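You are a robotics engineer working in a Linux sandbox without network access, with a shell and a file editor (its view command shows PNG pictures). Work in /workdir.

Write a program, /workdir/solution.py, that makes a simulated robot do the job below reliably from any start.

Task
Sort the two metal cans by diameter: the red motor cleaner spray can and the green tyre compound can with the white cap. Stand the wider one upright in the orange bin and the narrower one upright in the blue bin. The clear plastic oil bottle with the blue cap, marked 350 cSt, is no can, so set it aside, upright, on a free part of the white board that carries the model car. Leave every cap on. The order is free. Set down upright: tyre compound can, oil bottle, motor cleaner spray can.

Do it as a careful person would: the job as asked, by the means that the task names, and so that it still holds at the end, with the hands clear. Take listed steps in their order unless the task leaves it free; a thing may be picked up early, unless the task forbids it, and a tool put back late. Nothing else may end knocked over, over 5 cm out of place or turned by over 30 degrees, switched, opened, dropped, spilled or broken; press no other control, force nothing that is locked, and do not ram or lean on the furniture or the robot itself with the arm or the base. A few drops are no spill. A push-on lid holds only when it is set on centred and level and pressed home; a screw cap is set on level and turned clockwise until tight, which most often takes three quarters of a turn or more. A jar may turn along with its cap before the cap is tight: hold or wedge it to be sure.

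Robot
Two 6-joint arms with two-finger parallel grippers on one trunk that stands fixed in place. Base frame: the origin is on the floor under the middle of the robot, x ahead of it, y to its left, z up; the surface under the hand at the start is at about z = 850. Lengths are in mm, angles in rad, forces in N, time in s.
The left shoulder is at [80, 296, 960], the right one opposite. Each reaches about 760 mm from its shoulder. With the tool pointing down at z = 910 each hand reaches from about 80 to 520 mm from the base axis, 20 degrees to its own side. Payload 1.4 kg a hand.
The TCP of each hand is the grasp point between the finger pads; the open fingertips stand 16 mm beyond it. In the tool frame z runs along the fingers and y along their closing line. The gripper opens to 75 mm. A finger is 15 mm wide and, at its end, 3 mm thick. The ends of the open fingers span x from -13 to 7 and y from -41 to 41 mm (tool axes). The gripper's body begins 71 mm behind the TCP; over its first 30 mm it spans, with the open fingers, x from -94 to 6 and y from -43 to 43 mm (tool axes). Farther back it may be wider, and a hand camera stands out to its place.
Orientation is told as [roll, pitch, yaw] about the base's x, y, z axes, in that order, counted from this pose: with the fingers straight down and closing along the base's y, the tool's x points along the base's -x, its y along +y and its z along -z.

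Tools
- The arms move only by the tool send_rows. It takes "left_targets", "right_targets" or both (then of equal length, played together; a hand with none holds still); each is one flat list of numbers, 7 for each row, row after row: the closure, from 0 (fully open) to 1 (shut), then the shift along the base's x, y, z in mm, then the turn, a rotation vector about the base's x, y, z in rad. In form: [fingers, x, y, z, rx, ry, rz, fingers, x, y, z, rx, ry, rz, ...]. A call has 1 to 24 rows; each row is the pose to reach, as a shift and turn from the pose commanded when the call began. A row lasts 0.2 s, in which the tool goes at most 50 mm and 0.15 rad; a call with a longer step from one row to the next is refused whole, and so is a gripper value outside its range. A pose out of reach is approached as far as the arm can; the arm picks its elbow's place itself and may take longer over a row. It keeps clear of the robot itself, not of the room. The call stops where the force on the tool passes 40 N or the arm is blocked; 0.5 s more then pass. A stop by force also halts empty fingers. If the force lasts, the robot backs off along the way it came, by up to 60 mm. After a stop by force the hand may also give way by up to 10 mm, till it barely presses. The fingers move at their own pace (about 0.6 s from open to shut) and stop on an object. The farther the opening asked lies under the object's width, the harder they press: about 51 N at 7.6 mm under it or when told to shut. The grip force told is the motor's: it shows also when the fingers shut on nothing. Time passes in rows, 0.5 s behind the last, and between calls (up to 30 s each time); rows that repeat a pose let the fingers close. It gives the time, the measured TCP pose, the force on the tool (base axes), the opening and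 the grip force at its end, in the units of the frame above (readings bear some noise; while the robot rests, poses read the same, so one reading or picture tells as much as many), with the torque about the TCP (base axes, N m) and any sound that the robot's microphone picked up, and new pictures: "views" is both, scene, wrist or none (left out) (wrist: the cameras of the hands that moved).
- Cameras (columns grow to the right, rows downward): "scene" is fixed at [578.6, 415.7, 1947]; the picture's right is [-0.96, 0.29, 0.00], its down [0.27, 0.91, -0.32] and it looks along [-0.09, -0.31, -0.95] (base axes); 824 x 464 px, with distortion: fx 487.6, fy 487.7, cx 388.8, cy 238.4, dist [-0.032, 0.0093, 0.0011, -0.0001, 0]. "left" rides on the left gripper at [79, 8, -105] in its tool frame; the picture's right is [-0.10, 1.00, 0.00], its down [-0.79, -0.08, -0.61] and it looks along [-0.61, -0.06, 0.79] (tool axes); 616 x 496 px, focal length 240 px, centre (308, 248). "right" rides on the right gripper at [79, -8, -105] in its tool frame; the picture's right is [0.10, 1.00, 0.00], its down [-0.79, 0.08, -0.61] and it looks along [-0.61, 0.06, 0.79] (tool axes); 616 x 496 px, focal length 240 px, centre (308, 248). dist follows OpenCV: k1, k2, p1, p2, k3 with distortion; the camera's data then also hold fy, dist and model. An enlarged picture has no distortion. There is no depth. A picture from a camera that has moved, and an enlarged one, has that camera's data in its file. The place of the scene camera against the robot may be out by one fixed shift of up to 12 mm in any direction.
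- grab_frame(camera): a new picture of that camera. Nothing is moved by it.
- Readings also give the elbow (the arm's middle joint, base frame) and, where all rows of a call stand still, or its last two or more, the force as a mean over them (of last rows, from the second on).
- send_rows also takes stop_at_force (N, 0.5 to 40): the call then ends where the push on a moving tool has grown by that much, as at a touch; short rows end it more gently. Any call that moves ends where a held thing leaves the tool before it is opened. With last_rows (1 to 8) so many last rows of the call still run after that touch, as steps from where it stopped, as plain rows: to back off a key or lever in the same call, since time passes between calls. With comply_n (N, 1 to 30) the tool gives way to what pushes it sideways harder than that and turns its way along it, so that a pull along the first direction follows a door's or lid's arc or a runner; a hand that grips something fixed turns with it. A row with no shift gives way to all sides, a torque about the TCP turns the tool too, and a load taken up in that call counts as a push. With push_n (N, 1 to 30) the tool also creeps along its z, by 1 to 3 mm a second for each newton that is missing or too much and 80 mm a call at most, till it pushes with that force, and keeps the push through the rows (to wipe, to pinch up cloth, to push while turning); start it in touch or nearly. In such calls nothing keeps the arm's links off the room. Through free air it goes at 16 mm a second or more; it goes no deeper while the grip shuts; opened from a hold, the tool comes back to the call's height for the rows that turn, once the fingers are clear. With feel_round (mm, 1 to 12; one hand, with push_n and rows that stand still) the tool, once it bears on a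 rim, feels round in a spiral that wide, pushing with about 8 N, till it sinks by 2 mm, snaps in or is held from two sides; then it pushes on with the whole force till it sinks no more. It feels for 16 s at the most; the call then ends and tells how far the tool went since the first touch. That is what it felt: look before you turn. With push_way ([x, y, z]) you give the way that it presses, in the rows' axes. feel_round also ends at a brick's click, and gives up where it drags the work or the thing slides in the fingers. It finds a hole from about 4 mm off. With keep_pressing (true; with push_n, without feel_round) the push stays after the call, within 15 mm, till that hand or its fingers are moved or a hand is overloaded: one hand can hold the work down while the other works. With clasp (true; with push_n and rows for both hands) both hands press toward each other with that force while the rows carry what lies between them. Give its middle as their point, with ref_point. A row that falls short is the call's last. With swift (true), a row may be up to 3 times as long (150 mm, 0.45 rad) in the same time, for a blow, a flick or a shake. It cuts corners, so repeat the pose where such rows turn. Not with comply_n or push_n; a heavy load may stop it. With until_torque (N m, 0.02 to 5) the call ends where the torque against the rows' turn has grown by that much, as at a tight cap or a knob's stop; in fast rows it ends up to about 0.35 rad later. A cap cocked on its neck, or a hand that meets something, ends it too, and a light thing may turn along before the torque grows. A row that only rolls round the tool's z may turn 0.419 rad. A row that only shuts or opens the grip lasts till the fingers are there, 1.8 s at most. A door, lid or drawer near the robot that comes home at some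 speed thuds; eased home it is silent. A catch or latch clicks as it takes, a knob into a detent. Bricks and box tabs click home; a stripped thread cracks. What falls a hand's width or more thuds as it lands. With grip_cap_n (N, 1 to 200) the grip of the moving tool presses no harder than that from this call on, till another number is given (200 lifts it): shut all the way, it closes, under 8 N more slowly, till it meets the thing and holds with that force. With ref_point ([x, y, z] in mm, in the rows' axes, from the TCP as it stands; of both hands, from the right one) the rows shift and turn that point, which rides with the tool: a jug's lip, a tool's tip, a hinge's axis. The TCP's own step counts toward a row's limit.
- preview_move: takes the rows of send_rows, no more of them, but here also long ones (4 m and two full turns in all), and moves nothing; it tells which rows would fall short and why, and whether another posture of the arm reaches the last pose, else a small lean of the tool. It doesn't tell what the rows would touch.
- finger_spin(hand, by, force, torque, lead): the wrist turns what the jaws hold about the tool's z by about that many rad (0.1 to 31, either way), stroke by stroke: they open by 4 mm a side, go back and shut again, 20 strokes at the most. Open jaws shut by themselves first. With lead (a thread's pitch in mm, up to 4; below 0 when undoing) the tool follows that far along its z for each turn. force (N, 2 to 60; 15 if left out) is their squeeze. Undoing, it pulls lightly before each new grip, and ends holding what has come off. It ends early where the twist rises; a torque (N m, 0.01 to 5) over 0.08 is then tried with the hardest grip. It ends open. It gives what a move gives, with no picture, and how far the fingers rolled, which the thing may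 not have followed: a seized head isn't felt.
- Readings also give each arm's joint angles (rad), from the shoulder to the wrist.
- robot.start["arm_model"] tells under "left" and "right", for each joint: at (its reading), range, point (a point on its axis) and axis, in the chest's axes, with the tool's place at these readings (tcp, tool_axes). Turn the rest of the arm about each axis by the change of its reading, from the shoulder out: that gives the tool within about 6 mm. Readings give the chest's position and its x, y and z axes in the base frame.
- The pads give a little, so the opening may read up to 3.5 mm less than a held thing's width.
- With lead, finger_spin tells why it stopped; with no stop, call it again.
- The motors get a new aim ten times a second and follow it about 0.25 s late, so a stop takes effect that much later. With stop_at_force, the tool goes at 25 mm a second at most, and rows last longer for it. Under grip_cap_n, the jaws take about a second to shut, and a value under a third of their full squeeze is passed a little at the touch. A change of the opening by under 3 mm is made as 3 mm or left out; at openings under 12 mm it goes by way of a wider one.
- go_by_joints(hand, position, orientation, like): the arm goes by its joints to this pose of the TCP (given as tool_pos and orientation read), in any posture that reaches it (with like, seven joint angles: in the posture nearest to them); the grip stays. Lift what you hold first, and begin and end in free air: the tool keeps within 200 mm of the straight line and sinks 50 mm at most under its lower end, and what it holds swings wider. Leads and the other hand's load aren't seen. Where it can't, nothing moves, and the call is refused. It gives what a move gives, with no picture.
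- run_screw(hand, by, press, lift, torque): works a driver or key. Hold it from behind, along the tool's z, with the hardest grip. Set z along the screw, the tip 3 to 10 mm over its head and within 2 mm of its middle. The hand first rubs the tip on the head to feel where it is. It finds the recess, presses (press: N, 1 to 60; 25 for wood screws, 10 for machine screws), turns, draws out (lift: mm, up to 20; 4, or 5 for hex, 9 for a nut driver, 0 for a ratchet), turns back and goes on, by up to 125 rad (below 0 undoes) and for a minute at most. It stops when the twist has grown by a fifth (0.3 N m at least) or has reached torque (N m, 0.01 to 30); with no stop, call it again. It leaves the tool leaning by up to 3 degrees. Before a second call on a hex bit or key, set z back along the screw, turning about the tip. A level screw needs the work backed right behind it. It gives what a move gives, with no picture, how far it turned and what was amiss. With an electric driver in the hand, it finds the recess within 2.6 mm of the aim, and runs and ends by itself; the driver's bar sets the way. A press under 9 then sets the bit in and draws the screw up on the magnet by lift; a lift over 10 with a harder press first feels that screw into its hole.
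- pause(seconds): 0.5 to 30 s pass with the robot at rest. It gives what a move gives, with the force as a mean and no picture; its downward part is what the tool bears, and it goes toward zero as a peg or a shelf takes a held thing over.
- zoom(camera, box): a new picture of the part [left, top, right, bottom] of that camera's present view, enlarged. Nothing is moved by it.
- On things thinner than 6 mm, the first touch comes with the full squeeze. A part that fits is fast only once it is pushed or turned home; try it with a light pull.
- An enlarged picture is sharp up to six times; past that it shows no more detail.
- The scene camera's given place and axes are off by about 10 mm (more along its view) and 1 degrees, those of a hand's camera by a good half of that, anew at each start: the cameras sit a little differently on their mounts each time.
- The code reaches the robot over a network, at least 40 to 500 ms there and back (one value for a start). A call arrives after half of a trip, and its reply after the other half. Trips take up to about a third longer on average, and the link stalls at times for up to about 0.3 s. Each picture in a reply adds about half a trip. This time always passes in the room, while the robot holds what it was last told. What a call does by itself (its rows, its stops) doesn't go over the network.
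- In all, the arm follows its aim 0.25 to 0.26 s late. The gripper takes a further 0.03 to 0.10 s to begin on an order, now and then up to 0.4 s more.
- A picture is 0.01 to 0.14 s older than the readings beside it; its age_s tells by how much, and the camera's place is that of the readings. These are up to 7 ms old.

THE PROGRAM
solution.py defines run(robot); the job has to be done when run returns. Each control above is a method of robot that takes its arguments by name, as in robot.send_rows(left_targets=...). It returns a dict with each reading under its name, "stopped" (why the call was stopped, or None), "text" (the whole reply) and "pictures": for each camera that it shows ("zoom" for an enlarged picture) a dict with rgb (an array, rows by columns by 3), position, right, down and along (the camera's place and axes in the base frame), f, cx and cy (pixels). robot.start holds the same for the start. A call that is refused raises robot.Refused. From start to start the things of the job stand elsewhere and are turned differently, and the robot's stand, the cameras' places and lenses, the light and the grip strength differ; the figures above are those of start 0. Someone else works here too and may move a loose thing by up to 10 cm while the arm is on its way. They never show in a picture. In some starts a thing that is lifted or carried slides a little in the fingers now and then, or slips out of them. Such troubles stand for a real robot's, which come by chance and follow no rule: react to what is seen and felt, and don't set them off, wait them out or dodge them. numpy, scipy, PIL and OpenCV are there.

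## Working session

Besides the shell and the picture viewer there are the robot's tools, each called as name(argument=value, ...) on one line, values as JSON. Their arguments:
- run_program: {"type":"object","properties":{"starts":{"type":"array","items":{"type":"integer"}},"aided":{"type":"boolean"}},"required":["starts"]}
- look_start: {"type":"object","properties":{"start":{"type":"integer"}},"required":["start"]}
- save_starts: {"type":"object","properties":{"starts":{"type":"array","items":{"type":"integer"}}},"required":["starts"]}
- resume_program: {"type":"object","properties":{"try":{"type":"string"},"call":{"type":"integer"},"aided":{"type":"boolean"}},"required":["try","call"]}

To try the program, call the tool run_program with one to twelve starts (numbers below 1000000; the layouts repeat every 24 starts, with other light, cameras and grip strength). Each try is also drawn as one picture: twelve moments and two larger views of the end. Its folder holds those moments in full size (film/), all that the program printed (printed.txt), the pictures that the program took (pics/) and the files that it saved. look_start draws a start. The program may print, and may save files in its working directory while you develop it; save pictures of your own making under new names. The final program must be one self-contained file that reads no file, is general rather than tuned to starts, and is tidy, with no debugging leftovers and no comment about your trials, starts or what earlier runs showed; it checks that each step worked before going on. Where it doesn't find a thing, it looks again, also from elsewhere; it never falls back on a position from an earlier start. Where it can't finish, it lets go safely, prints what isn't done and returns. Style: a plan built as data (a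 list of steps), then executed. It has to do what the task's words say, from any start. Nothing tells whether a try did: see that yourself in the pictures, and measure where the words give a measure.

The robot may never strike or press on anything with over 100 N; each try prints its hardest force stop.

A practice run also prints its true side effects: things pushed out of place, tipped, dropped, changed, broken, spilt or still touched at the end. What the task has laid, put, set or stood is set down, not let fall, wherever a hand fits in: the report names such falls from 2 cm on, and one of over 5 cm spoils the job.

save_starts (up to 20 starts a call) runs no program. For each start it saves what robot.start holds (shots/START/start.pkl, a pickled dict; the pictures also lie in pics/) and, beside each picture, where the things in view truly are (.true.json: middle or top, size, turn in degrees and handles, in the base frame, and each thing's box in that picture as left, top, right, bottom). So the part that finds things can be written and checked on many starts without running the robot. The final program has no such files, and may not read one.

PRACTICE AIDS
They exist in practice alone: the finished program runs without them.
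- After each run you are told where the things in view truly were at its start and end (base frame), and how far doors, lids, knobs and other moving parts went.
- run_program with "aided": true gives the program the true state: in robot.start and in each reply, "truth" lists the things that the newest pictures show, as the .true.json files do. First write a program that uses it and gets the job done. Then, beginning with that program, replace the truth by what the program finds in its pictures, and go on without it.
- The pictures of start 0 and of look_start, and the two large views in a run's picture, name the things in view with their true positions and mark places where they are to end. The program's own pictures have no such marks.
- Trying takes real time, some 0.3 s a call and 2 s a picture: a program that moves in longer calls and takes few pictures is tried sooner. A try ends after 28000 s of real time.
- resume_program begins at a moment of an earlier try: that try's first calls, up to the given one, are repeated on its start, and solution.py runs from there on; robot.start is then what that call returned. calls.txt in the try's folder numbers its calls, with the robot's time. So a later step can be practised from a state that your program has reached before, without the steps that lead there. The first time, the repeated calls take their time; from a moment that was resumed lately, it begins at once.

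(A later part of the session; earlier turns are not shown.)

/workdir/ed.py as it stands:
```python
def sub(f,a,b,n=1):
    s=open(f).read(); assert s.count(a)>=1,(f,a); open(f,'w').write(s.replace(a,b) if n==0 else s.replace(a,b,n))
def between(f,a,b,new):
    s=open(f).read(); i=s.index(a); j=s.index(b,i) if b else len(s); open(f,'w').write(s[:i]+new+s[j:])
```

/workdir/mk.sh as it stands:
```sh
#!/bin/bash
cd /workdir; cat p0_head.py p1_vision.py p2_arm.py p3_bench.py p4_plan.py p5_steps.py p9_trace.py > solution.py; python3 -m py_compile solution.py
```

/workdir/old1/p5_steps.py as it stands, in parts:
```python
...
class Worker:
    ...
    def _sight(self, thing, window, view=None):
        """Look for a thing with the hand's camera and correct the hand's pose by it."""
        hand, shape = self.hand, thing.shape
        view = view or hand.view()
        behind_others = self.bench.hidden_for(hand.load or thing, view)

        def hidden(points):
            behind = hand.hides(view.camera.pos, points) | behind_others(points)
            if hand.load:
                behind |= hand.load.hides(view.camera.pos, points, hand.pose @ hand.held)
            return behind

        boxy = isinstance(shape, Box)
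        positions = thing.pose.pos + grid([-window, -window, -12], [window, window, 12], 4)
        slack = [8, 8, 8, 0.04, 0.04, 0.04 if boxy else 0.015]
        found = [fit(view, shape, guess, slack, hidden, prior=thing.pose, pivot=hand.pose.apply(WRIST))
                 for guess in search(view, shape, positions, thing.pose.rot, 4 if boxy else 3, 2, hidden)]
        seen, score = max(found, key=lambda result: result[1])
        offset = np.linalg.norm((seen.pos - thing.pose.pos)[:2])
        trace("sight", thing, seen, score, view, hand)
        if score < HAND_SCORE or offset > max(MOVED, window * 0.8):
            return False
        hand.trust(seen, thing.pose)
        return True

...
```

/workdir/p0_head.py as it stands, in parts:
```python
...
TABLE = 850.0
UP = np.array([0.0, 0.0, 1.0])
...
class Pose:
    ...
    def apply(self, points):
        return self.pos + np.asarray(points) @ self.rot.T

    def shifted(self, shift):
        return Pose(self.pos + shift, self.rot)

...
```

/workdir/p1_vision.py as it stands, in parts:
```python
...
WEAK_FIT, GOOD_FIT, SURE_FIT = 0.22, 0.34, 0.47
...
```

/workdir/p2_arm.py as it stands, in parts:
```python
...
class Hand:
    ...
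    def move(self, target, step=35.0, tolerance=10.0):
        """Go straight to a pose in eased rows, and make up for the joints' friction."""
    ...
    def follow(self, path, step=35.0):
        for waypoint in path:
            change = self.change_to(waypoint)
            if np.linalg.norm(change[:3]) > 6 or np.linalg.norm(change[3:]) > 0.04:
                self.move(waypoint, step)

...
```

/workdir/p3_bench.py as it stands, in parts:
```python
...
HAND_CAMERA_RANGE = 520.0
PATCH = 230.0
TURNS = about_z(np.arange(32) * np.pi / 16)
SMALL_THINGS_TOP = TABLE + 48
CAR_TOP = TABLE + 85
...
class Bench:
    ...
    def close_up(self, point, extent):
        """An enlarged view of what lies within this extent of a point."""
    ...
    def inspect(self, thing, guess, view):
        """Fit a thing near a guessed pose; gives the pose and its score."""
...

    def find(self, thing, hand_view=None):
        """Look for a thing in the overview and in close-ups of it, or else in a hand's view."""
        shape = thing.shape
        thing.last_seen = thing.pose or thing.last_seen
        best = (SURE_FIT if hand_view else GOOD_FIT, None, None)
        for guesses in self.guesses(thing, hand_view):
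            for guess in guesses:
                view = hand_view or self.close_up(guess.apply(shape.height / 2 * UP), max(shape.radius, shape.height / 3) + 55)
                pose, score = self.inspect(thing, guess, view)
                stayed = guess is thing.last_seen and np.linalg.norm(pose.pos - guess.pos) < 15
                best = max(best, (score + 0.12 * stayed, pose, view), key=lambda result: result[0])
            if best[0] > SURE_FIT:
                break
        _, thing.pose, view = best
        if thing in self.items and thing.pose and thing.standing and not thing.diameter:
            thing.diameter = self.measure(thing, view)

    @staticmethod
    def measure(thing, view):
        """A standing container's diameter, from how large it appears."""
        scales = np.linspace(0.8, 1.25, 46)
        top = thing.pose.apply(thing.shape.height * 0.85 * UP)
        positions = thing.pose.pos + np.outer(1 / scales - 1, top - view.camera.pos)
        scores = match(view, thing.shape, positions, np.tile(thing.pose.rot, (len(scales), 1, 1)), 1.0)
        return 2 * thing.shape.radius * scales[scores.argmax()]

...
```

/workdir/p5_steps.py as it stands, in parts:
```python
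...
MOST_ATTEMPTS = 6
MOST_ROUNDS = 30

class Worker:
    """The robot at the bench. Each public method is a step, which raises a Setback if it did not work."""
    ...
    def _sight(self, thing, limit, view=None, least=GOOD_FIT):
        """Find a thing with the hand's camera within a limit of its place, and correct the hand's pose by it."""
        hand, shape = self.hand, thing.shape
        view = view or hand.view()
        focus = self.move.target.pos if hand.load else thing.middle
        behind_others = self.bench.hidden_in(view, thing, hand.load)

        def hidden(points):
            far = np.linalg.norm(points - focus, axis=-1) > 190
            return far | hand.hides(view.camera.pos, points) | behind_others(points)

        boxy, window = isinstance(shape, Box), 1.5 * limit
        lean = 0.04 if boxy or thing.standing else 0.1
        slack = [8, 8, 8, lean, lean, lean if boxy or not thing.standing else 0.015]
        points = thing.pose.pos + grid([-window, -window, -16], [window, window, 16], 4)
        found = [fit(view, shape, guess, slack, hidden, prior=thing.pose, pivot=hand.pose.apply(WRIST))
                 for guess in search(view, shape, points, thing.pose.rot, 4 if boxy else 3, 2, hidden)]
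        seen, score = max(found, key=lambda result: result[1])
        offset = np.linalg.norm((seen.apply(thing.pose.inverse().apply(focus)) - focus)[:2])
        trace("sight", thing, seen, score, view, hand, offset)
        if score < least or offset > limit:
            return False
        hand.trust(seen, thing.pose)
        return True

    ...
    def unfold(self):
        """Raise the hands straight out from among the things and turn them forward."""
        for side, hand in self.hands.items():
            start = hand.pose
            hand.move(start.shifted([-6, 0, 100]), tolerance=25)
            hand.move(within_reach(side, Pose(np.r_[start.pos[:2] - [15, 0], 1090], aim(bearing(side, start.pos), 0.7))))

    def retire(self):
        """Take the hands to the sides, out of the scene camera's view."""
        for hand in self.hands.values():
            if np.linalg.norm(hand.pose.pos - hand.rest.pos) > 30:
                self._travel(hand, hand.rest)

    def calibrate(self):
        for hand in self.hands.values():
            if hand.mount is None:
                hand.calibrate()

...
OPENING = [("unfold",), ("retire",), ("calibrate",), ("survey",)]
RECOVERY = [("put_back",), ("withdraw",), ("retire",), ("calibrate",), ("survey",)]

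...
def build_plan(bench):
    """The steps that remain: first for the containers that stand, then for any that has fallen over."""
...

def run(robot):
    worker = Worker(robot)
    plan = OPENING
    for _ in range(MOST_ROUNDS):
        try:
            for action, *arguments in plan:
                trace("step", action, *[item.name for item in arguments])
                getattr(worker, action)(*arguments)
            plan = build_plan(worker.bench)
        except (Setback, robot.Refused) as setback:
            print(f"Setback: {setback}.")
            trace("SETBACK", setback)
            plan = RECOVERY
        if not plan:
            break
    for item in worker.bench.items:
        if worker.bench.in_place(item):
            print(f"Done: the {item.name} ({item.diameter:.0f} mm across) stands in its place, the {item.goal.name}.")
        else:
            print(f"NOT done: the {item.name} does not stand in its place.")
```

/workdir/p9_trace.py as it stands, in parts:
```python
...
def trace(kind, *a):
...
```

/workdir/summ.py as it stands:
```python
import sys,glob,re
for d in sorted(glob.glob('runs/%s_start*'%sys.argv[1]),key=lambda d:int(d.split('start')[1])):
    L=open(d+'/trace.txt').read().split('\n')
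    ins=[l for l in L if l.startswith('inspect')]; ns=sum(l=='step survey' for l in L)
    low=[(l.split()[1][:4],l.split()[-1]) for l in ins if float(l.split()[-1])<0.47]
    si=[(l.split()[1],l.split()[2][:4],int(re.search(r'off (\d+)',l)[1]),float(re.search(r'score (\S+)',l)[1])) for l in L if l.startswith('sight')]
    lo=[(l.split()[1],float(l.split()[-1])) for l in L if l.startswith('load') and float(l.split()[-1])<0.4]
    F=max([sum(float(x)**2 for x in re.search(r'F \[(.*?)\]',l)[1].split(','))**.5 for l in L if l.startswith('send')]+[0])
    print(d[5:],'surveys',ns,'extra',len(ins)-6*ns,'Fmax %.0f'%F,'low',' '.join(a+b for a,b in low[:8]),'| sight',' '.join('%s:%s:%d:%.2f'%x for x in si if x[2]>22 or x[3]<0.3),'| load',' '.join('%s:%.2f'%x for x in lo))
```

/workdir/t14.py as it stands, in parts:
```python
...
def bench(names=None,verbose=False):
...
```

```bash
cd /workdir && grep -n -B6 -A3 "^truth.*'bin" runs/011_start1/trace.txt | cut -c1-210 | tail -70
```

```text
9-route [ 170. -540. 1130.]
10-send r 13.5 [ 169.9 -537.2 1129.2] F [2.6, 1.8, -0.5] gap 75.0 0.0 
11-step calibrate
12-mount left [0.92 0.9 ] [-6.9 -2.4  9.2] [-6.9 -3.6 10.1]
13-mount right [0.92 0.9 ] [ 2.4 -0.1 -3.4] [ 3.2 -1.  -4.2]
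14-step survey
15:truth ('tyre comp', [527.0, -30.0, 897.0], -90.0, 4) ('bin-67', [376.0, -67.0, 875.0], 18.0, 0) ('damper oi', [516.0, 64.0, 905.0], -11.0, 0) ('set-up bo', [808.0, 150.0, 860.0], -90.0, 0) ('motor cle', [499
16-plate 0.69 [ -8.14 -11.77  -3.63]
17-inspect white board [804.68 147.29 849.79] [-0. -0.  1.] 0.8
18-inspect motor cleaner spray can [492.83 291.11 849.98] [ 0. -0.  1.] 0.74
--
190-send l 125.4 [ 390.1  413.1 1156.8] F [0.6, 1.4, -1.3] gap 25.1 0.0 
191-step retire
192-route [ 170.  540. 1130.]
193-send l 127.8 [ 168.7  540.1 1135.6] F [1.1, 1.6, 2.3] gap 25.1 0.0 
194-step calibrate
195-step survey
196:truth ('motor cle', [453.0, 455.0, 943.0], 133.0, 0) ('bin436', [446.0, 446.0, 875.0], 74.0, 0)
197-inspect white board [804.37 147.27 849.24] [-0. -0.  1.] 0.8
198-inspect motor cleaner spray can [448.18 452.25 853.38] [-0.01 -0.    1.  ] 0.46
199-inspect motor cleaner spray can [681.09 162.63 867.01] [0.01 0.   1.  ] 0.17
--
258-send l 169.2 [445.9 452.2 970.4] F [-3.8, -0.9, 0.7] gap 65.2 49.5 
259-step lift motor cleaner spray can
260-send l 171.2 [442.9 450.9 985.8] F [-2.5, 0.2, 0.6] gap 64.0 49.9 
261-send l 172.2 [440.7 450.9 986.7] F [2.2, 0.0, 0.1] gap 64.0 49.5 
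262-send l 173.4 [443.5 450.4 988.5] F [0.2, 0.2, -1.9] gap 64.0 50.4 
263-send l 175.0 [ 446.9  451.8 1062.3] F [-5.1, -2.0, -7.3] gap 64.0 49.7 
264:truth ('motor cle', [441.0, 452.0, 1019.0], 134.0, 1) ('bin436', [436.0, 443.0, 875.0], 75.0, 0)
265-load 36 motor clea slid [ -8.6  -4.2 -14.3] [ 0.2 -2.3 -0.1] score 0.68
266-step carry motor cleaner spray can
267-route [ 437.  522. 1072.]
--
445-send l 281.1 [ 416.1  439.  1010.1] F [2.3, 0.4, 0.2] gap 74.9 0.1 
446-send l 282.7 [ 371.8  420.3 1056.3] F [1.0, -0.4, -1.1] gap 74.9 0.1 
447-step retire
448-route [ 170.  540. 1130.]
449-send l 285.1 [ 169.3  539.2 1134.3] F [0.6, -2.9, -6.1] gap 74.9 0.0 
450-step survey
451:truth ('bin436', [444.0, 445.0, 875.0], 75.0, 0)
452-inspect white board [804.32 147.23 849.  ] [-0. -0.  1.] 0.81
453-inspect motor cleaner spray can [442.39 438.47 853.17] [-0.01  0.01  1.  ] 0.44
454-inspect motor cleaner spray can [680.35 163.68 866.99] [-0.   -0.01  1.  ] 0.29
--
758-miss 0 [-1.67  0.19  0.14]
759-send l 487.6 [442.2 440.3 973.2] F [-0.1, -0.7, 1.8] gap 65.0 49.9 
760-step lift motor cleaner spray can
761-send l 489.0 [429.9 435.  978.9] F [-5.2, -1.7, -6.3] gap 65.0 50.1 
762-send l 490.1 [442.7 439.8 994.2] F [0.0, 0.3, -5.1] gap 65.0 50.4 
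763-send l 491.7 [ 446.3  441.1 1061.4] F [-3.3, -1.9, -7.1] gap 65.0 50.2 
764:truth ('motor cle', [450.0, 446.0, 1030.0], 139.0, 1) ('bin436', [434.0, 443.0, 875.0], 75.0, 0)
765-load 118 motor clea slid [ 1.  -0.5  0.5] [-0.5 -1.  -0. ] score 0.68
766-step carry motor cleaner spray can
767-route [ 493.  398. 1060.]
```

```bash
cd /workdir && grep -n "^truth\|SETBACK" runs/011_start1/trace.txt | cut -c1-330 | head -30; echo; grep -n "^truth\|SETBACK" runs/013_start1/trace.txt | cut -c1-330 | head; grep -il "moved" runs/*/*.txt | head
```

```text
15:truth ('tyre comp', [527.0, -30.0, 897.0], -90.0, 4) ('bin-67', [376.0, -67.0, 875.0], 18.0, 0) ('damper oi', [516.0, 64.0, 905.0], -11.0, 0) ('set-up bo', [808.0, 150.0, 860.0], -90.0, 0) ('motor cle', [499.0, 293.0, 939.0], 123.0, 0) ('bin436', [441.0, 436.0, 875.0], 74.0, 0)
30:truth ('measuring', [380.0, 170.0, 879.0], -90.0, 0)
51:truth ('motor cle', [501.0, 296.0, 1031.0], 123.0, 0)
56:truth ('motor cle', [428.0, 354.0, 1027.0], 145.0, 2)
60:truth ('motor cle', [438.0, 430.0, 998.0], 147.0, 1)
70:truth ('motor cle', [446.0, 436.0, 962.0], 146.0, 0)
75:truth ('motor cle', [446.0, 436.0, 943.0], 146.0, 1)
123:SETBACK the motor cleaner spray can does not stand in its place
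185:SETBACK the motor cleaner spray can slipped out of the hand
196:truth ('motor cle', [453.0, 455.0, 943.0], 133.0, 0) ('bin436', [446.0, 446.0, 875.0], 74.0, 0)
264:truth ('motor cle', [441.0, 452.0, 1019.0], 134.0, 1) ('bin436', [436.0, 443.0, 875.0], 75.0, 0)
269:truth ('motor cle', [434.0, 518.0, 1029.0], 134.0, 1)
278:truth ('motor cle', [371.0, 485.0, 1027.0], 134.0, 2)
283:truth ('motor cle', [437.0, 449.0, 1005.0], 135.0, 2)
289:truth ('motor cle', [439.0, 449.0, 969.0], 135.0, 2)
294:truth ('motor cle', [439.0, 448.0, 944.0], 135.0, 1)
342:SETBACK the motor cleaner spray can does not stand in its place
406:truth ('motor cle', [441.0, 456.0, 1034.0], 136.0, 1)
411:truth ('motor cle', [413.0, 502.0, 1024.0], 136.0, 2)
420:truth ('motor cle', [364.0, 491.0, 1034.0], 136.0, 0)
425:truth ('motor cle', [428.0, 450.0, 999.0], 137.0, 1)
435:truth ('motor cle', [438.0, 445.0, 971.0], 139.0, 1)
440:truth ('motor cle', [442.0, 444.0, 944.0], 139.0, 2)
451:truth ('bin436', [444.0, 445.0, 875.0], 75.0, 0)
523:truth ('damper oi', [520.0, 66.0, 991.0], -10.0, 0)
529:truth ('damper oi', [596.0, 253.0, 993.0], 1.0, 2)
533:truth ('damper oi', [645.0, 251.0, 939.0], 1.0, 2)
539:truth ('damper oi', [652.0, 252.0, 923.0], 2.0, 3)
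617:truth ('tyre comp', [512.0, -41.0, 982.0], -91.0, 1)
623:truth ('tyre comp', [361.0, -135.0, 983.0], -90.0, 1)

2:truth ('tyre comp', [527.0, -30.0, 897.0], -90.0, 4) ('bin-67', [376.0, -67.0, 875.0], 18.0, 0) ('damper oi', [516.0, 64.0, 905.0], -11.0, 0) ('set-up bo', [808.0, 150.0, 860.0], -90.0, 0) ('motor cle', [499.0, 293.0, 939.0], 123.0, 0) ('bin436', [441.0, 436.0, 875.0], 74.0, 0) ('measuring', [380.0, 170.0, 879.0], -90.0, 0)
51:truth ('motor cle', [485.0, 295.0, 945.0], 123.0, 4)
53:truth ('motor cle', [495.0, 293.0, 956.0], 123.0, 2)
55:truth ('motor cle', [501.0, 293.0, 1035.0], 123.0, 0)
61:truth ('motor cle', [428.0, 350.0, 1021.0], 144.0, 2)
65:truth ('motor cle', [437.0, 432.0, 996.0], 147.0, 1)
67:truth ('motor cle', [441.0, 433.0, 989.0], 147.0, 1)
72:truth ('motor cle', [447.0, 436.0, 1001.0], 145.0, 1)
82:truth ('motor cle', [441.0, 436.0, 969.0], 141.0, 1)
87:truth ('motor cle', [445.0, 439.0, 943.0], 141.0, 1)
```

```bash
cd /workdir && cat > /tmp/e1.py <<'EOF'
from ed import *
between('p3_bench.py','    def find(self, thing, hand_view=None):','    @staticmethod','''    def find(self, thing, hand_view=None):
        """Look for a thing in the overview and in close-ups of it, or else in a hand's view."""
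        shape = thing.shape
        thing.last_seen = thing.pose or thing.last_seen
        best = (SURE_FIT if hand_view else GOOD_FIT, None, None)
        for guesses in self.guesses(thing, hand_view):
            moved = False
            for guess in guesses:
                view = hand_view or self.close_up(guess.apply(shape.height / 2 * UP), max(shape.radius, shape.height / 3) + 55)
                pose, score = self.inspect(thing, guess, view)
                if guess is thing.last_seen:
                    moved = np.linalg.norm(pose.pos - guess.pos) > 15
                    score += 0 if moved else STAY_BONUS
                best = max(best, (score, pose, view), key=lambda result: result[0])
            if best[0] > SURE_FIT and not moved:
                break
        _, thing.pose, view = best
        if thing in self.items and thing.pose and thing.standing and not thing.diameter:
            thing.diameter = self.measure(thing, view)

''')
sub('p3_bench.py','PATCH = 230.0\n','PATCH = 230.0\nSTAY_BONUS = 0.12\n')
sub('p5_steps.py','''        boxy, window = isinstance(shape, Box), 1.5 * limit
''','''        boxy = isinstance(shape, Box)
        window = 110 if thing in self.bench.bins and limit > 20 else 1.5 * limit
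''')
sub('p5_steps.py','''            hand.move(start.shifted([-6, 0, 100]), tolerance=25)
''','''            hand.follow([Pose(np.r_[start.pos[:2] - [6, 0], max(start.pos[2], TABLE + 135)], start.rot)])
''')
sub('p5_steps.py','''            hand.follow([Pose(np.r_[start.pos[:2] - [6, 0], max(start.pos[2], TABLE + 135)], start.rot)])
''','''            hand.move(Pose(np.r_[start.pos[:2] - [6, 0], max(start.pos[2], TABLE + 135)], start.rot), tolerance=25)
''')
between('p5_steps.py','def run(robot):','    for item in worker.bench.items:','''def run(robot):
    worker = Worker(robot)
    plan, setbacks = OPENING, 0
    while plan and setbacks < MOST_SETBACKS:
        try:
            for action, *arguments in plan:
                trace("step", action, *[item.name for item in arguments])
                getattr(worker, action)(*arguments)
            plan = build_plan(worker.bench)
        except (Setback, robot.Refused) as setback:
            print(f"Setback: {setback}.")
            trace("SETBACK", setback)
            plan, setbacks = RECOVERY if worker.bench.overview else OPENING, setbacks + 1
''')
sub('p5_steps.py','MOST_ROUNDS = 30','MOST_SETBACKS = 30')
sub('p5_steps.py','''RECOVERY = [("put_back",), ("withdraw",), ("retire",), ("calibrate",), ("survey",)]''','''RECOVERY = [("put_back",), ("withdraw",), ("retire",), ("survey",)]''')
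sub('p5_steps.py','''        for hand in self.hands.values():
            if hand.mount is None:
                hand.calibrate()
''','''        for hand in self.hands.values():
            hand.calibrate()
''')
EOF
python3 /tmp/e1.py && ./mk.sh && echo ok
```

```text
ok
```

run_program(starts=[15,17,6,16,13,18], aided=true)

```text
start 15: the program ran to its end; ended at 162 s after 154 calls; force stops 0; side effects: none; picture: runs/014_start15/film.png
truly, at the start (base frame, mm): tyre compound can middle [527.0, -280.0, 897.0], turned -90.0 degrees; parts bin middle [360.0, -208.0, 875.0], turned 3.0 degrees; damper oil bottle middle [499.0, -213.0, 905.0], turned 81.0 degrees; set-up board middle [808.0, -100.0, 860.0], turned -90.0 degrees; motor cleaner can middle [516.0, -14.0, 939.0], turned 81.0 degrees; parts bin middle [339.0, 164.0, 875.0], turned 77.0 degrees; dauber cap middle [526.0, -280.0, 907.0], turned -90.0 degrees; oil bottle cap middle [499.0, -213.0, 955.0], turned 81.0 degrees; battery pack middle [650.0, 320.0, 862.0], turned -83.0 degrees; spur gear middle [660.0, -404.0, 859.0], turned -90.0 degrees; parts tray middle [660.0, -430.0, 863.0], turned -90.0 degrees; lap timer reset key middle [658.0, 477.0, 866.0], slid to -0.0 (shut 0.0, open 1.0); battery pack middle [718.0, 275.0, 862.0], turned -86.0 degrees; measuring cup middle [380.0, -80.0, 879.0], turned -90.0 degrees; lap timer start key middle [658.0, 503.0, 866.0], slid to -0.0 (shut 0.0, open 1.0); dusting brush middle [638.0, -594.0, 858.0], turned -20.0 degrees
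truly, at the end (base frame, mm): tyre compound can middle [366.0, -206.0, 899.0], turned -76.0 degrees; parts bin middle [361.0, -208.0, 875.0], turned 3.0 degrees; damper oil bottle middle [658.0, -198.0, 922.0], turned 113.0 degrees; set-up board middle [808.0, -100.0, 860.0], turned -90.0 degrees; motor cleaner can middle [339.0, 166.0, 943.0], turned 102.0 degrees; parts bin middle [339.0, 165.0, 875.0], turned 76.0 degrees; spray button middle [339.0, 166.0, 1041.0], slid to -0.0 (shut 0.0, open 3.0); dauber cap middle [366.0, -206.0, 909.0], turned -76.0 degrees
truly, parts that move: lap timer reset key slides from 0 (shut) to 1 (open) mm: -0 at the start, -0 to -0 on the way, -0 at the end; lap timer start key slides from 0 (shut) to 1 (open) mm: -0 at the start, -0 to -0 on the way, -0 at the end; spray button slides from 0 (shut) to 3 (open) mm: -0 at the start, -0 to -0 on the way, -0 at the end; wheel hub turns from 0 (shut) to 360 (open) degrees: 0 at the start, 0 to 0 on the way, 0 at the end; rear axle turns from 0 (shut) to 360 (open) degrees: 0 at the start, 0 to 0 on the way, 0 at the end; pinion gear turns from 0 (shut) to 360 (open) degrees: -0 at the start, -0 to -0 on the way, -0 at the end
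Done: the motor cleaner spray can (66 mm across) stands in its place, the orange bin.
Done: the tyre compound can (54 mm across) stands in its place, the blue bin.
Done: the oil bottle (38 mm across) stands in its place, the white board.

start 17: the program ran to its end; ended at 192 s after 171 calls; force stops 0; side effects: none; picture: runs/014_start17/film.png
truly, at the start (base frame, mm): tyre compound can middle [527.0, -80.0, 897.0], turned -90.0 degrees; parts bin middle [338.0, -171.0, 875.0], turned -89.0 degrees; damper oil bottle middle [530.0, 116.0, 905.0], turned -114.0 degrees; set-up board middle [808.0, 100.0, 860.0], turned -90.0 degrees; motor cleaner can middle [517.0, 254.0, 939.0], turned 78.0 degrees; parts bin middle [376.0, 320.0, 875.0], turned -27.0 degrees; dauber cap middle [526.0, -80.0, 907.0], turned -90.0 degrees; spray button middle [517.0, 254.0, 1037.0], slid to -0.0 (shut 0.0, open 3.0); spur gear middle [660.0, -254.0, 859.0], turned -90.0 degrees; dusting brush middle [638.0, -394.0, 858.0], turned -20.0 degrees; parts tray middle [660.0, -230.0, 863.0], turned -90.0 degrees; spur gear middle [660.0, -204.0, 859.0], turned -90.0 degrees; measuring cup middle [380.0, 120.0, 879.0], turned -90.0 degrees; battery pack middle [650.0, 520.0, 862.0], turned -83.0 degrees; oil bottle cap middle [530.0, 116.0, 955.0], turned -114.0 degrees; battery pack middle [718.0, 475.0, 862.0], turned -86.0 degrees
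truly, at the end (base frame, mm): tyre compound can middle [342.0, -167.0, 899.0], turned -38.0 degrees; parts bin middle [340.0, -170.0, 875.0], turned -89.0 degrees; damper oil bottle middle [652.0, 210.0, 922.0], turned -91.0 degrees; set-up board middle [808.0, 100.0, 860.0], turned -90.0 degrees; motor cleaner can middle [381.0, 320.0, 943.0], turned 77.0 degrees; parts bin middle [379.0, 320.0, 875.0], turned -27.0 degrees; spray button middle [381.0, 320.0, 1041.0], slid to -0.0 (shut 0.0, open 3.0); dauber cap middle [342.0, -167.0, 909.0], turned -38.0 degrees
truly, parts that move: spray button slides from 0 (shut) to 3 (open) mm: -0 at the start, -0 to -0 on the way, -0 at the end; rear axle turns from 0 (shut) to 360 (open) degrees: 0 at the start, 0 to 0 on the way, 0 at the end; wheel hub turns from 0 (shut) to 360 (open) degrees: 0 at the start, 0 to 0 on the way, 0 at the end; pinion gear turns from 0 (shut) to 360 (open) degrees: -0 at the start, -0 to -0 on the way, -0 at the end
Done: the motor cleaner spray can (66 mm across) stands in its place, the orange bin.
Done: the tyre compound can (54 mm across) stands in its place, the blue bin.
Done: the oil bottle (37 mm across) stands in its place, the white board.

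start 6: the program ran to its end; ended at 172 s after 163 calls; force stops 0; side effects: none; picture: runs/014_start6/film.png
truly, at the start (base frame, mm): tyre compound can middle [527.0, -280.0, 897.0], turned -90.0 degrees; parts bin middle [439.0, -390.0, 875.0], turned 83.0 degrees; damper oil bottle middle [455.0, -100.0, 905.0], turned -41.0 degrees; set-up board middle [808.0, -100.0, 860.0], turned -90.0 degrees; motor cleaner can middle [487.0, 151.0, 939.0], turned 8.0 degrees; parts bin middle [350.0, 173.0, 875.0], turned 174.0 degrees; dauber cap middle [526.0, -280.0, 907.0], turned -90.0 degrees; spray button middle [487.0, 151.0, 1037.0], slid to -0.0 (shut 0.0, open 3.0); measuring cup middle [380.0, -80.0, 879.0], turned -90.0 degrees; battery pack middle [650.0, 320.0, 862.0], turned -83.0 degrees; oil bottle cap middle [455.0, -100.0, 955.0], turned -41.0 degrees; lap timer reset key middle [658.0, 477.0, 866.0], slid to -0.0 (shut 0.0, open 1.0); battery pack middle [718.0, 275.0, 862.0], turned -86.0 degrees; lap timer start key middle [658.0, 503.0, 866.0], slid to -0.0 (shut 0.0, open 1.0); pocket lap timer middle [670.0, 490.0, 859.0], turned -90.0 degrees; cleaning swab middle [715.0, 152.0, 855.0], turned -22.0 degrees
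truly, at the end (base frame, mm): tyre compound can middle [440.0, -392.0, 899.0], turned -179.0 degrees; parts bin middle [439.0, -390.0, 875.0], turned 83.0 degrees; damper oil bottle middle [632.0, -208.0, 922.0], turned -52.0 degrees; set-up board middle [808.0, -100.0, 860.0], turned -90.0 degrees; motor cleaner can middle [357.0, 169.0, 943.0], turned 6.0 degrees; parts bin middle [352.0, 172.0, 875.0], turned 174.0 degrees; dauber cap middle [440.0, -392.0, 909.0], turned -179.0 degrees; spray button middle [357.0, 169.0, 1041.0], slid to -0.0 (shut 0.0, open 3.0)
truly, parts that move: spray button slides from 0 (shut) to 3 (open) mm: -0 at the start, -0 to -0 on the way, -0 at the end; lap timer reset key slides from 0 (shut) to 1 (open) mm: -0 at the start, -0 to -0 on the way, -0 at the end; lap timer start key slides from 0 (shut) to 1 (open) mm: -0 at the start, -0 to -0 on the way, -0 at the end; wheel hub turns from 0 (shut) to 360 (open) degrees: 0 at the start, 0 to 0 on the way, 0 at the end; rear axle turns from 0 (shut) to 360 (open) degrees: 0 at the start, 0 to 0 on the way, 0 at the end; pinion gear turns from 0 (shut) to 360 (open) degrees: -0 at the start, -0 to -0 on the way, -0 at the end
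Done: the motor cleaner spray can (66 mm across) stands in its place, the orange bin.
Done: the tyre compound can (54 mm across) stands in its place, the blue bin.
Done: the oil bottle (38 mm across) stands in its place, the white board.

start 16: the program ran to its end; ended at 177 s after 153 calls; force stops 0; side effects: none; picture: runs/014_start16/film.png
truly, at the start (base frame, mm): tyre compound can middle [527.0, -280.0, 897.0], turned -90.0 degrees; parts bin middle [344.0, -276.0, 875.0], turned -49.0 degrees; damper oil bottle middle [413.0, -142.0, 905.0], turned 2.0 degrees; set-up board middle [808.0, -100.0, 860.0], turned -90.0 degrees; motor cleaner can middle [494.0, 2.0, 939.0], turned -169.0 degrees; parts bin middle [380.0, 142.0, 875.0], turned 154.0 degrees; battery pack middle [650.0, 320.0, 862.0], turned -83.0 degrees; battery pack middle [718.0, 275.0, 862.0], turned -86.0 degrees; lap timer start key middle [658.0, 503.0, 866.0], slid to -0.0 (shut 0.0, open 1.0); pocket lap timer middle [670.0, 490.0, 859.0], turned -90.0 degrees; tools drawer middle [481.0, -700.0, 652.0], slid to 0.0 (shut 0.0, open 380.0); cleaning swab middle [715.0, 152.0, 855.0], turned -22.0 degrees; dusting brush middle [638.0, -594.0, 858.0], turned -20.0 degrees; measuring cup middle [380.0, -80.0, 879.0], turned -90.0 degrees; battery pack middle [785.0, 270.0, 862.0], turned -93.0 degrees; dauber cap middle [526.0, -280.0, 907.0], turned -90.0 degrees
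truly, at the end (base frame, mm): tyre compound can middle [348.0, -278.0, 899.0], turned -128.0 degrees; parts bin middle [346.0, -276.0, 875.0], turned -49.0 degrees; damper oil bottle middle [675.0, -202.0, 922.0], turned 4.0 degrees; set-up board middle [808.0, -100.0, 860.0], turned -90.0 degrees; motor cleaner can middle [386.0, 141.0, 943.0], turned -157.0 degrees; parts bin middle [382.0, 141.0, 875.0], turned 154.0 degrees; dauber cap middle [348.0, -278.0, 909.0], turned -128.0 degrees
truly, parts that move: lap timer start key slides from 0 (shut) to 1 (open) mm: -0 at the start, -0 to -0 on the way, -0 at the end; tools drawer slides from 0 (shut) to 380 (open) mm: 0 at the start, 0 to 0 on the way, 0 at the end; rear axle turns from 0 (shut) to 360 (open) degrees: 0 at the start, 0 to 0 on the way, 0 at the end; wheel hub turns from 0 (shut) to 360 (open) degrees: 0 at the start, 0 to 0 on the way, 0 at the end; pinion gear turns from 0 (shut) to 360 (open) degrees: -0 at the start, -0 to -0 on the way, -0 at the end; spray button slides from 0 (shut) to 3 (open) mm: -0 at the start, -0 to -0 on the way, -0 at the end
Done: the motor cleaner spray can (66 mm across) stands in its place, the orange bin.
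Done: the tyre compound can (54 mm across) stands in its place, the blue bin.
Done: the oil bottle (39 mm across) stands in its place, the white board.

start 13: the program ran to its end; ended at 194 s after 158 calls; force stops 0; side effects: none; picture: runs/014_start13/film.png
truly, at the start (base frame, mm): tyre compound can middle [527.0, -80.0, 897.0], turned -90.0 degrees; parts bin middle [405.0, -169.0, 875.0], turned -163.0 degrees; damper oil bottle middle [458.0, 21.0, 905.0], turned 113.0 degrees; set-up board middle [808.0, 100.0, 860.0], turned -90.0 degrees; motor cleaner can middle [509.0, 158.0, 939.0], turned 13.0 degrees; parts bin middle [444.0, 315.0, 875.0], turned 109.0 degrees; measuring cup middle [380.0, 120.0, 879.0], turned -90.0 degrees; spray button middle [509.0, 158.0, 1037.0], slid to -0.0 (shut 0.0, open 3.0); dauber cap middle [526.0, -80.0, 907.0], turned -90.0 degrees; oil bottle cap middle [458.0, 21.0, 955.0], turned 113.0 degrees; tools drawer middle [481.0, -500.0, 652.0], slid to 0.0 (shut 0.0, open 380.0); spur gear middle [660.0, -254.0, 859.0], turned -90.0 degrees; dusting brush middle [638.0, -394.0, 858.0], turned -20.0 degrees; parts tray middle [660.0, -230.0, 863.0], turned -90.0 degrees; spur gear middle [660.0, -204.0, 859.0], turned -90.0 degrees; rear axle middle [649.0, 92.0, 904.0], turned to 0.0 degrees (shut 0.0, open 360.0)
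truly, at the end (base frame, mm): tyre compound can middle [412.0, -166.0, 899.0], turned -85.0 degrees; parts bin middle [407.0, -168.0, 875.0], turned -163.0 degrees; damper oil bottle middle [655.0, 201.0, 922.0], turned 123.0 degrees; set-up board middle [808.0, 100.0, 860.0], turned -90.0 degrees; motor cleaner can middle [449.0, 315.0, 943.0], turned 43.0 degrees; parts bin middle [447.0, 315.0, 875.0], turned 109.0 degrees; spray button middle [449.0, 315.0, 1041.0], slid to -0.0 (shut 0.0, open 3.0)
truly, parts that move: spray button slides from 0 (shut) to 3 (open) mm: -0 at the start, -0 to -0 on the way, -0 at the end; tools drawer slides from 0 (shut) to 380 (open) mm: 0 at the start, 0 to 0 on the way, 0 at the end; rear axle turns from 0 (shut) to 360 (open) degrees: 0 at the start, 0 to 0 on the way, 0 at the end; wheel hub turns from 0 (shut) to 360 (open) degrees: 0 at the start, 0 to 0 on the way, 0 at the end; pinion gear turns from 0 (shut) to 360 (open) degrees: -0 at the start, -0 to -0 on the way, -0 at the end
Done: the motor cleaner spray can (66 mm across) stands in its place, the orange bin.
Done: the tyre compound can (54 mm across) stands in its place, the blue bin.
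Done: the oil bottle (38 mm across) stands in its place, the white board.

start 18: the program ran to its end; ended at 185 s after 156 calls; force stops 0; side effects: none; picture: runs/014_start18/film.png
truly, at the start (base frame, mm): tyre compound can middle [527.0, -280.0, 897.0], turned -90.0 degrees; parts bin middle [354.0, -274.0, 875.0], turned -144.0 degrees; damper oil bottle middle [523.0, -82.0, 905.0], turned -57.0 degrees; set-up board middle [808.0, -100.0, 860.0], turned -90.0 degrees; motor cleaner can middle [516.0, 82.0, 939.0], turned -5.0 degrees; parts bin middle [325.0, 180.0, 875.0], turned 175.0 degrees; dauber cap middle [526.0, -280.0, 907.0], turned -90.0 degrees; battery pack middle [650.0, 320.0, 862.0], turned -83.0 degrees; spur gear middle [660.0, -404.0, 859.0], turned -90.0 degrees; parts tray middle [660.0, -430.0, 863.0], turned -90.0 degrees; spur gear middle [660.0, -454.0, 859.0], turned -90.0 degrees; spray button middle [516.0, 82.0, 1037.0], slid to -0.0 (shut 0.0, open 3.0); lap timer reset key middle [658.0, 477.0, 866.0], slid to -0.0 (shut 0.0, open 1.0); battery pack middle [718.0, 275.0, 862.0], turned -86.0 degrees; dusting brush middle [638.0, -594.0, 858.0], turned -20.0 degrees; measuring cup middle [380.0, -80.0, 879.0], turned -90.0 degrees
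truly, at the end (base frame, mm): tyre compound can middle [360.0, -272.0, 899.0], turned -69.0 degrees; parts bin middle [357.0, -274.0, 875.0], turned -144.0 degrees; damper oil bottle middle [653.0, -206.0, 922.0], turned -69.0 degrees; set-up board middle [808.0, -100.0, 860.0], turned -90.0 degrees; motor cleaner can middle [330.0, 179.0, 943.0], turned -6.0 degrees; parts bin middle [326.0, 179.0, 875.0], turned 175.0 degrees; dauber cap middle [360.0, -272.0, 909.0], turned -69.0 degrees; spray button middle [330.0, 179.0, 1041.0], slid to -0.0 (shut 0.0, open 3.0)
truly, parts that move: spray button slides from 0 (shut) to 3 (open) mm: -0 at the start, -0 to -0 on the way, -0 at the end; lap timer reset key slides from 0 (shut) to 1 (open) mm: -0 at the start, -0 to -0 on the way, -0 at the end; wheel hub turns from 0 (shut) to 360 (open) degrees: 0 at the start, 0 to 0 on the way, 0 at the end; rear axle turns from 0 (shut) to 360 (open) degrees: 0 at the start, 0 to 0 on the way, 0 at the end; pinion gear turns from 0 (shut) to 360 (open) degrees: -0 at the start, -0 to -0 on the way, -0 at the end
Done: the motor cleaner spray can (66 mm across) stands in its place, the orange bin.
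Done: the tyre compound can (54 mm across) stands in its place, the blue bin.
Done: the oil bottle (38 mm across) stands in its place, the white board.
```

```bash
cd /workdir && python3 summ.py 014 | cut -c1-420; grep -c SETBACK runs/014_*/trace.txt
```

```text
014_start6 surveys 4 extra 15 Fmax 11 low moto0.26 moto0.2 moto0.13 tyre0.24 tyre0.02 tyre0.21 oil0.41 oil0.22 | sight  | load 
014_start13 surveys 4 extra 15 Fmax 13 low moto0.19 moto0.25 moto0.14 tyre0.12 tyre0.28 tyre0.05 oil0.44 oil0.21 | sight  | load 
014_start15 surveys 4 extra 15 Fmax 16 low moto0.35 moto0.15 tyre0.33 tyre0.16 tyre0.18 oil0.4 oil0.24 oil0.31 | sight  | load 
014_start16 surveys 4 extra 15 Fmax 15 low moto0.14 moto0.25 moto0.22 tyre0.23 tyre0.15 tyre0.12 oil0.3 oil0.44 | sight  | load 
014_start17 surveys 4 extra 16 Fmax 15 low whit0.46 moto0.27 moto0.01 tyre0.16 tyre0.05 tyre0.2 oil0.44 oil0.24 | sight 16:tyre:24:0.64 25:blue:31:0.56 27:blue:31:0.57 | load 
014_start18 surveys 4 extra 15 Fmax 14 low moto0.2 moto0.16 moto0.07 tyre0.15 tyre0.12 oil0.3 oil0.25 oil0.21 | sight  | load 
runs/014_start13/trace.txt:0
runs/014_start15/trace.txt:0
runs/014_start16/trace.txt:0
runs/014_start17/trace.txt:0
runs/014_start18/trace.txt:0
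runs/014_start6/trace.txt:0
```

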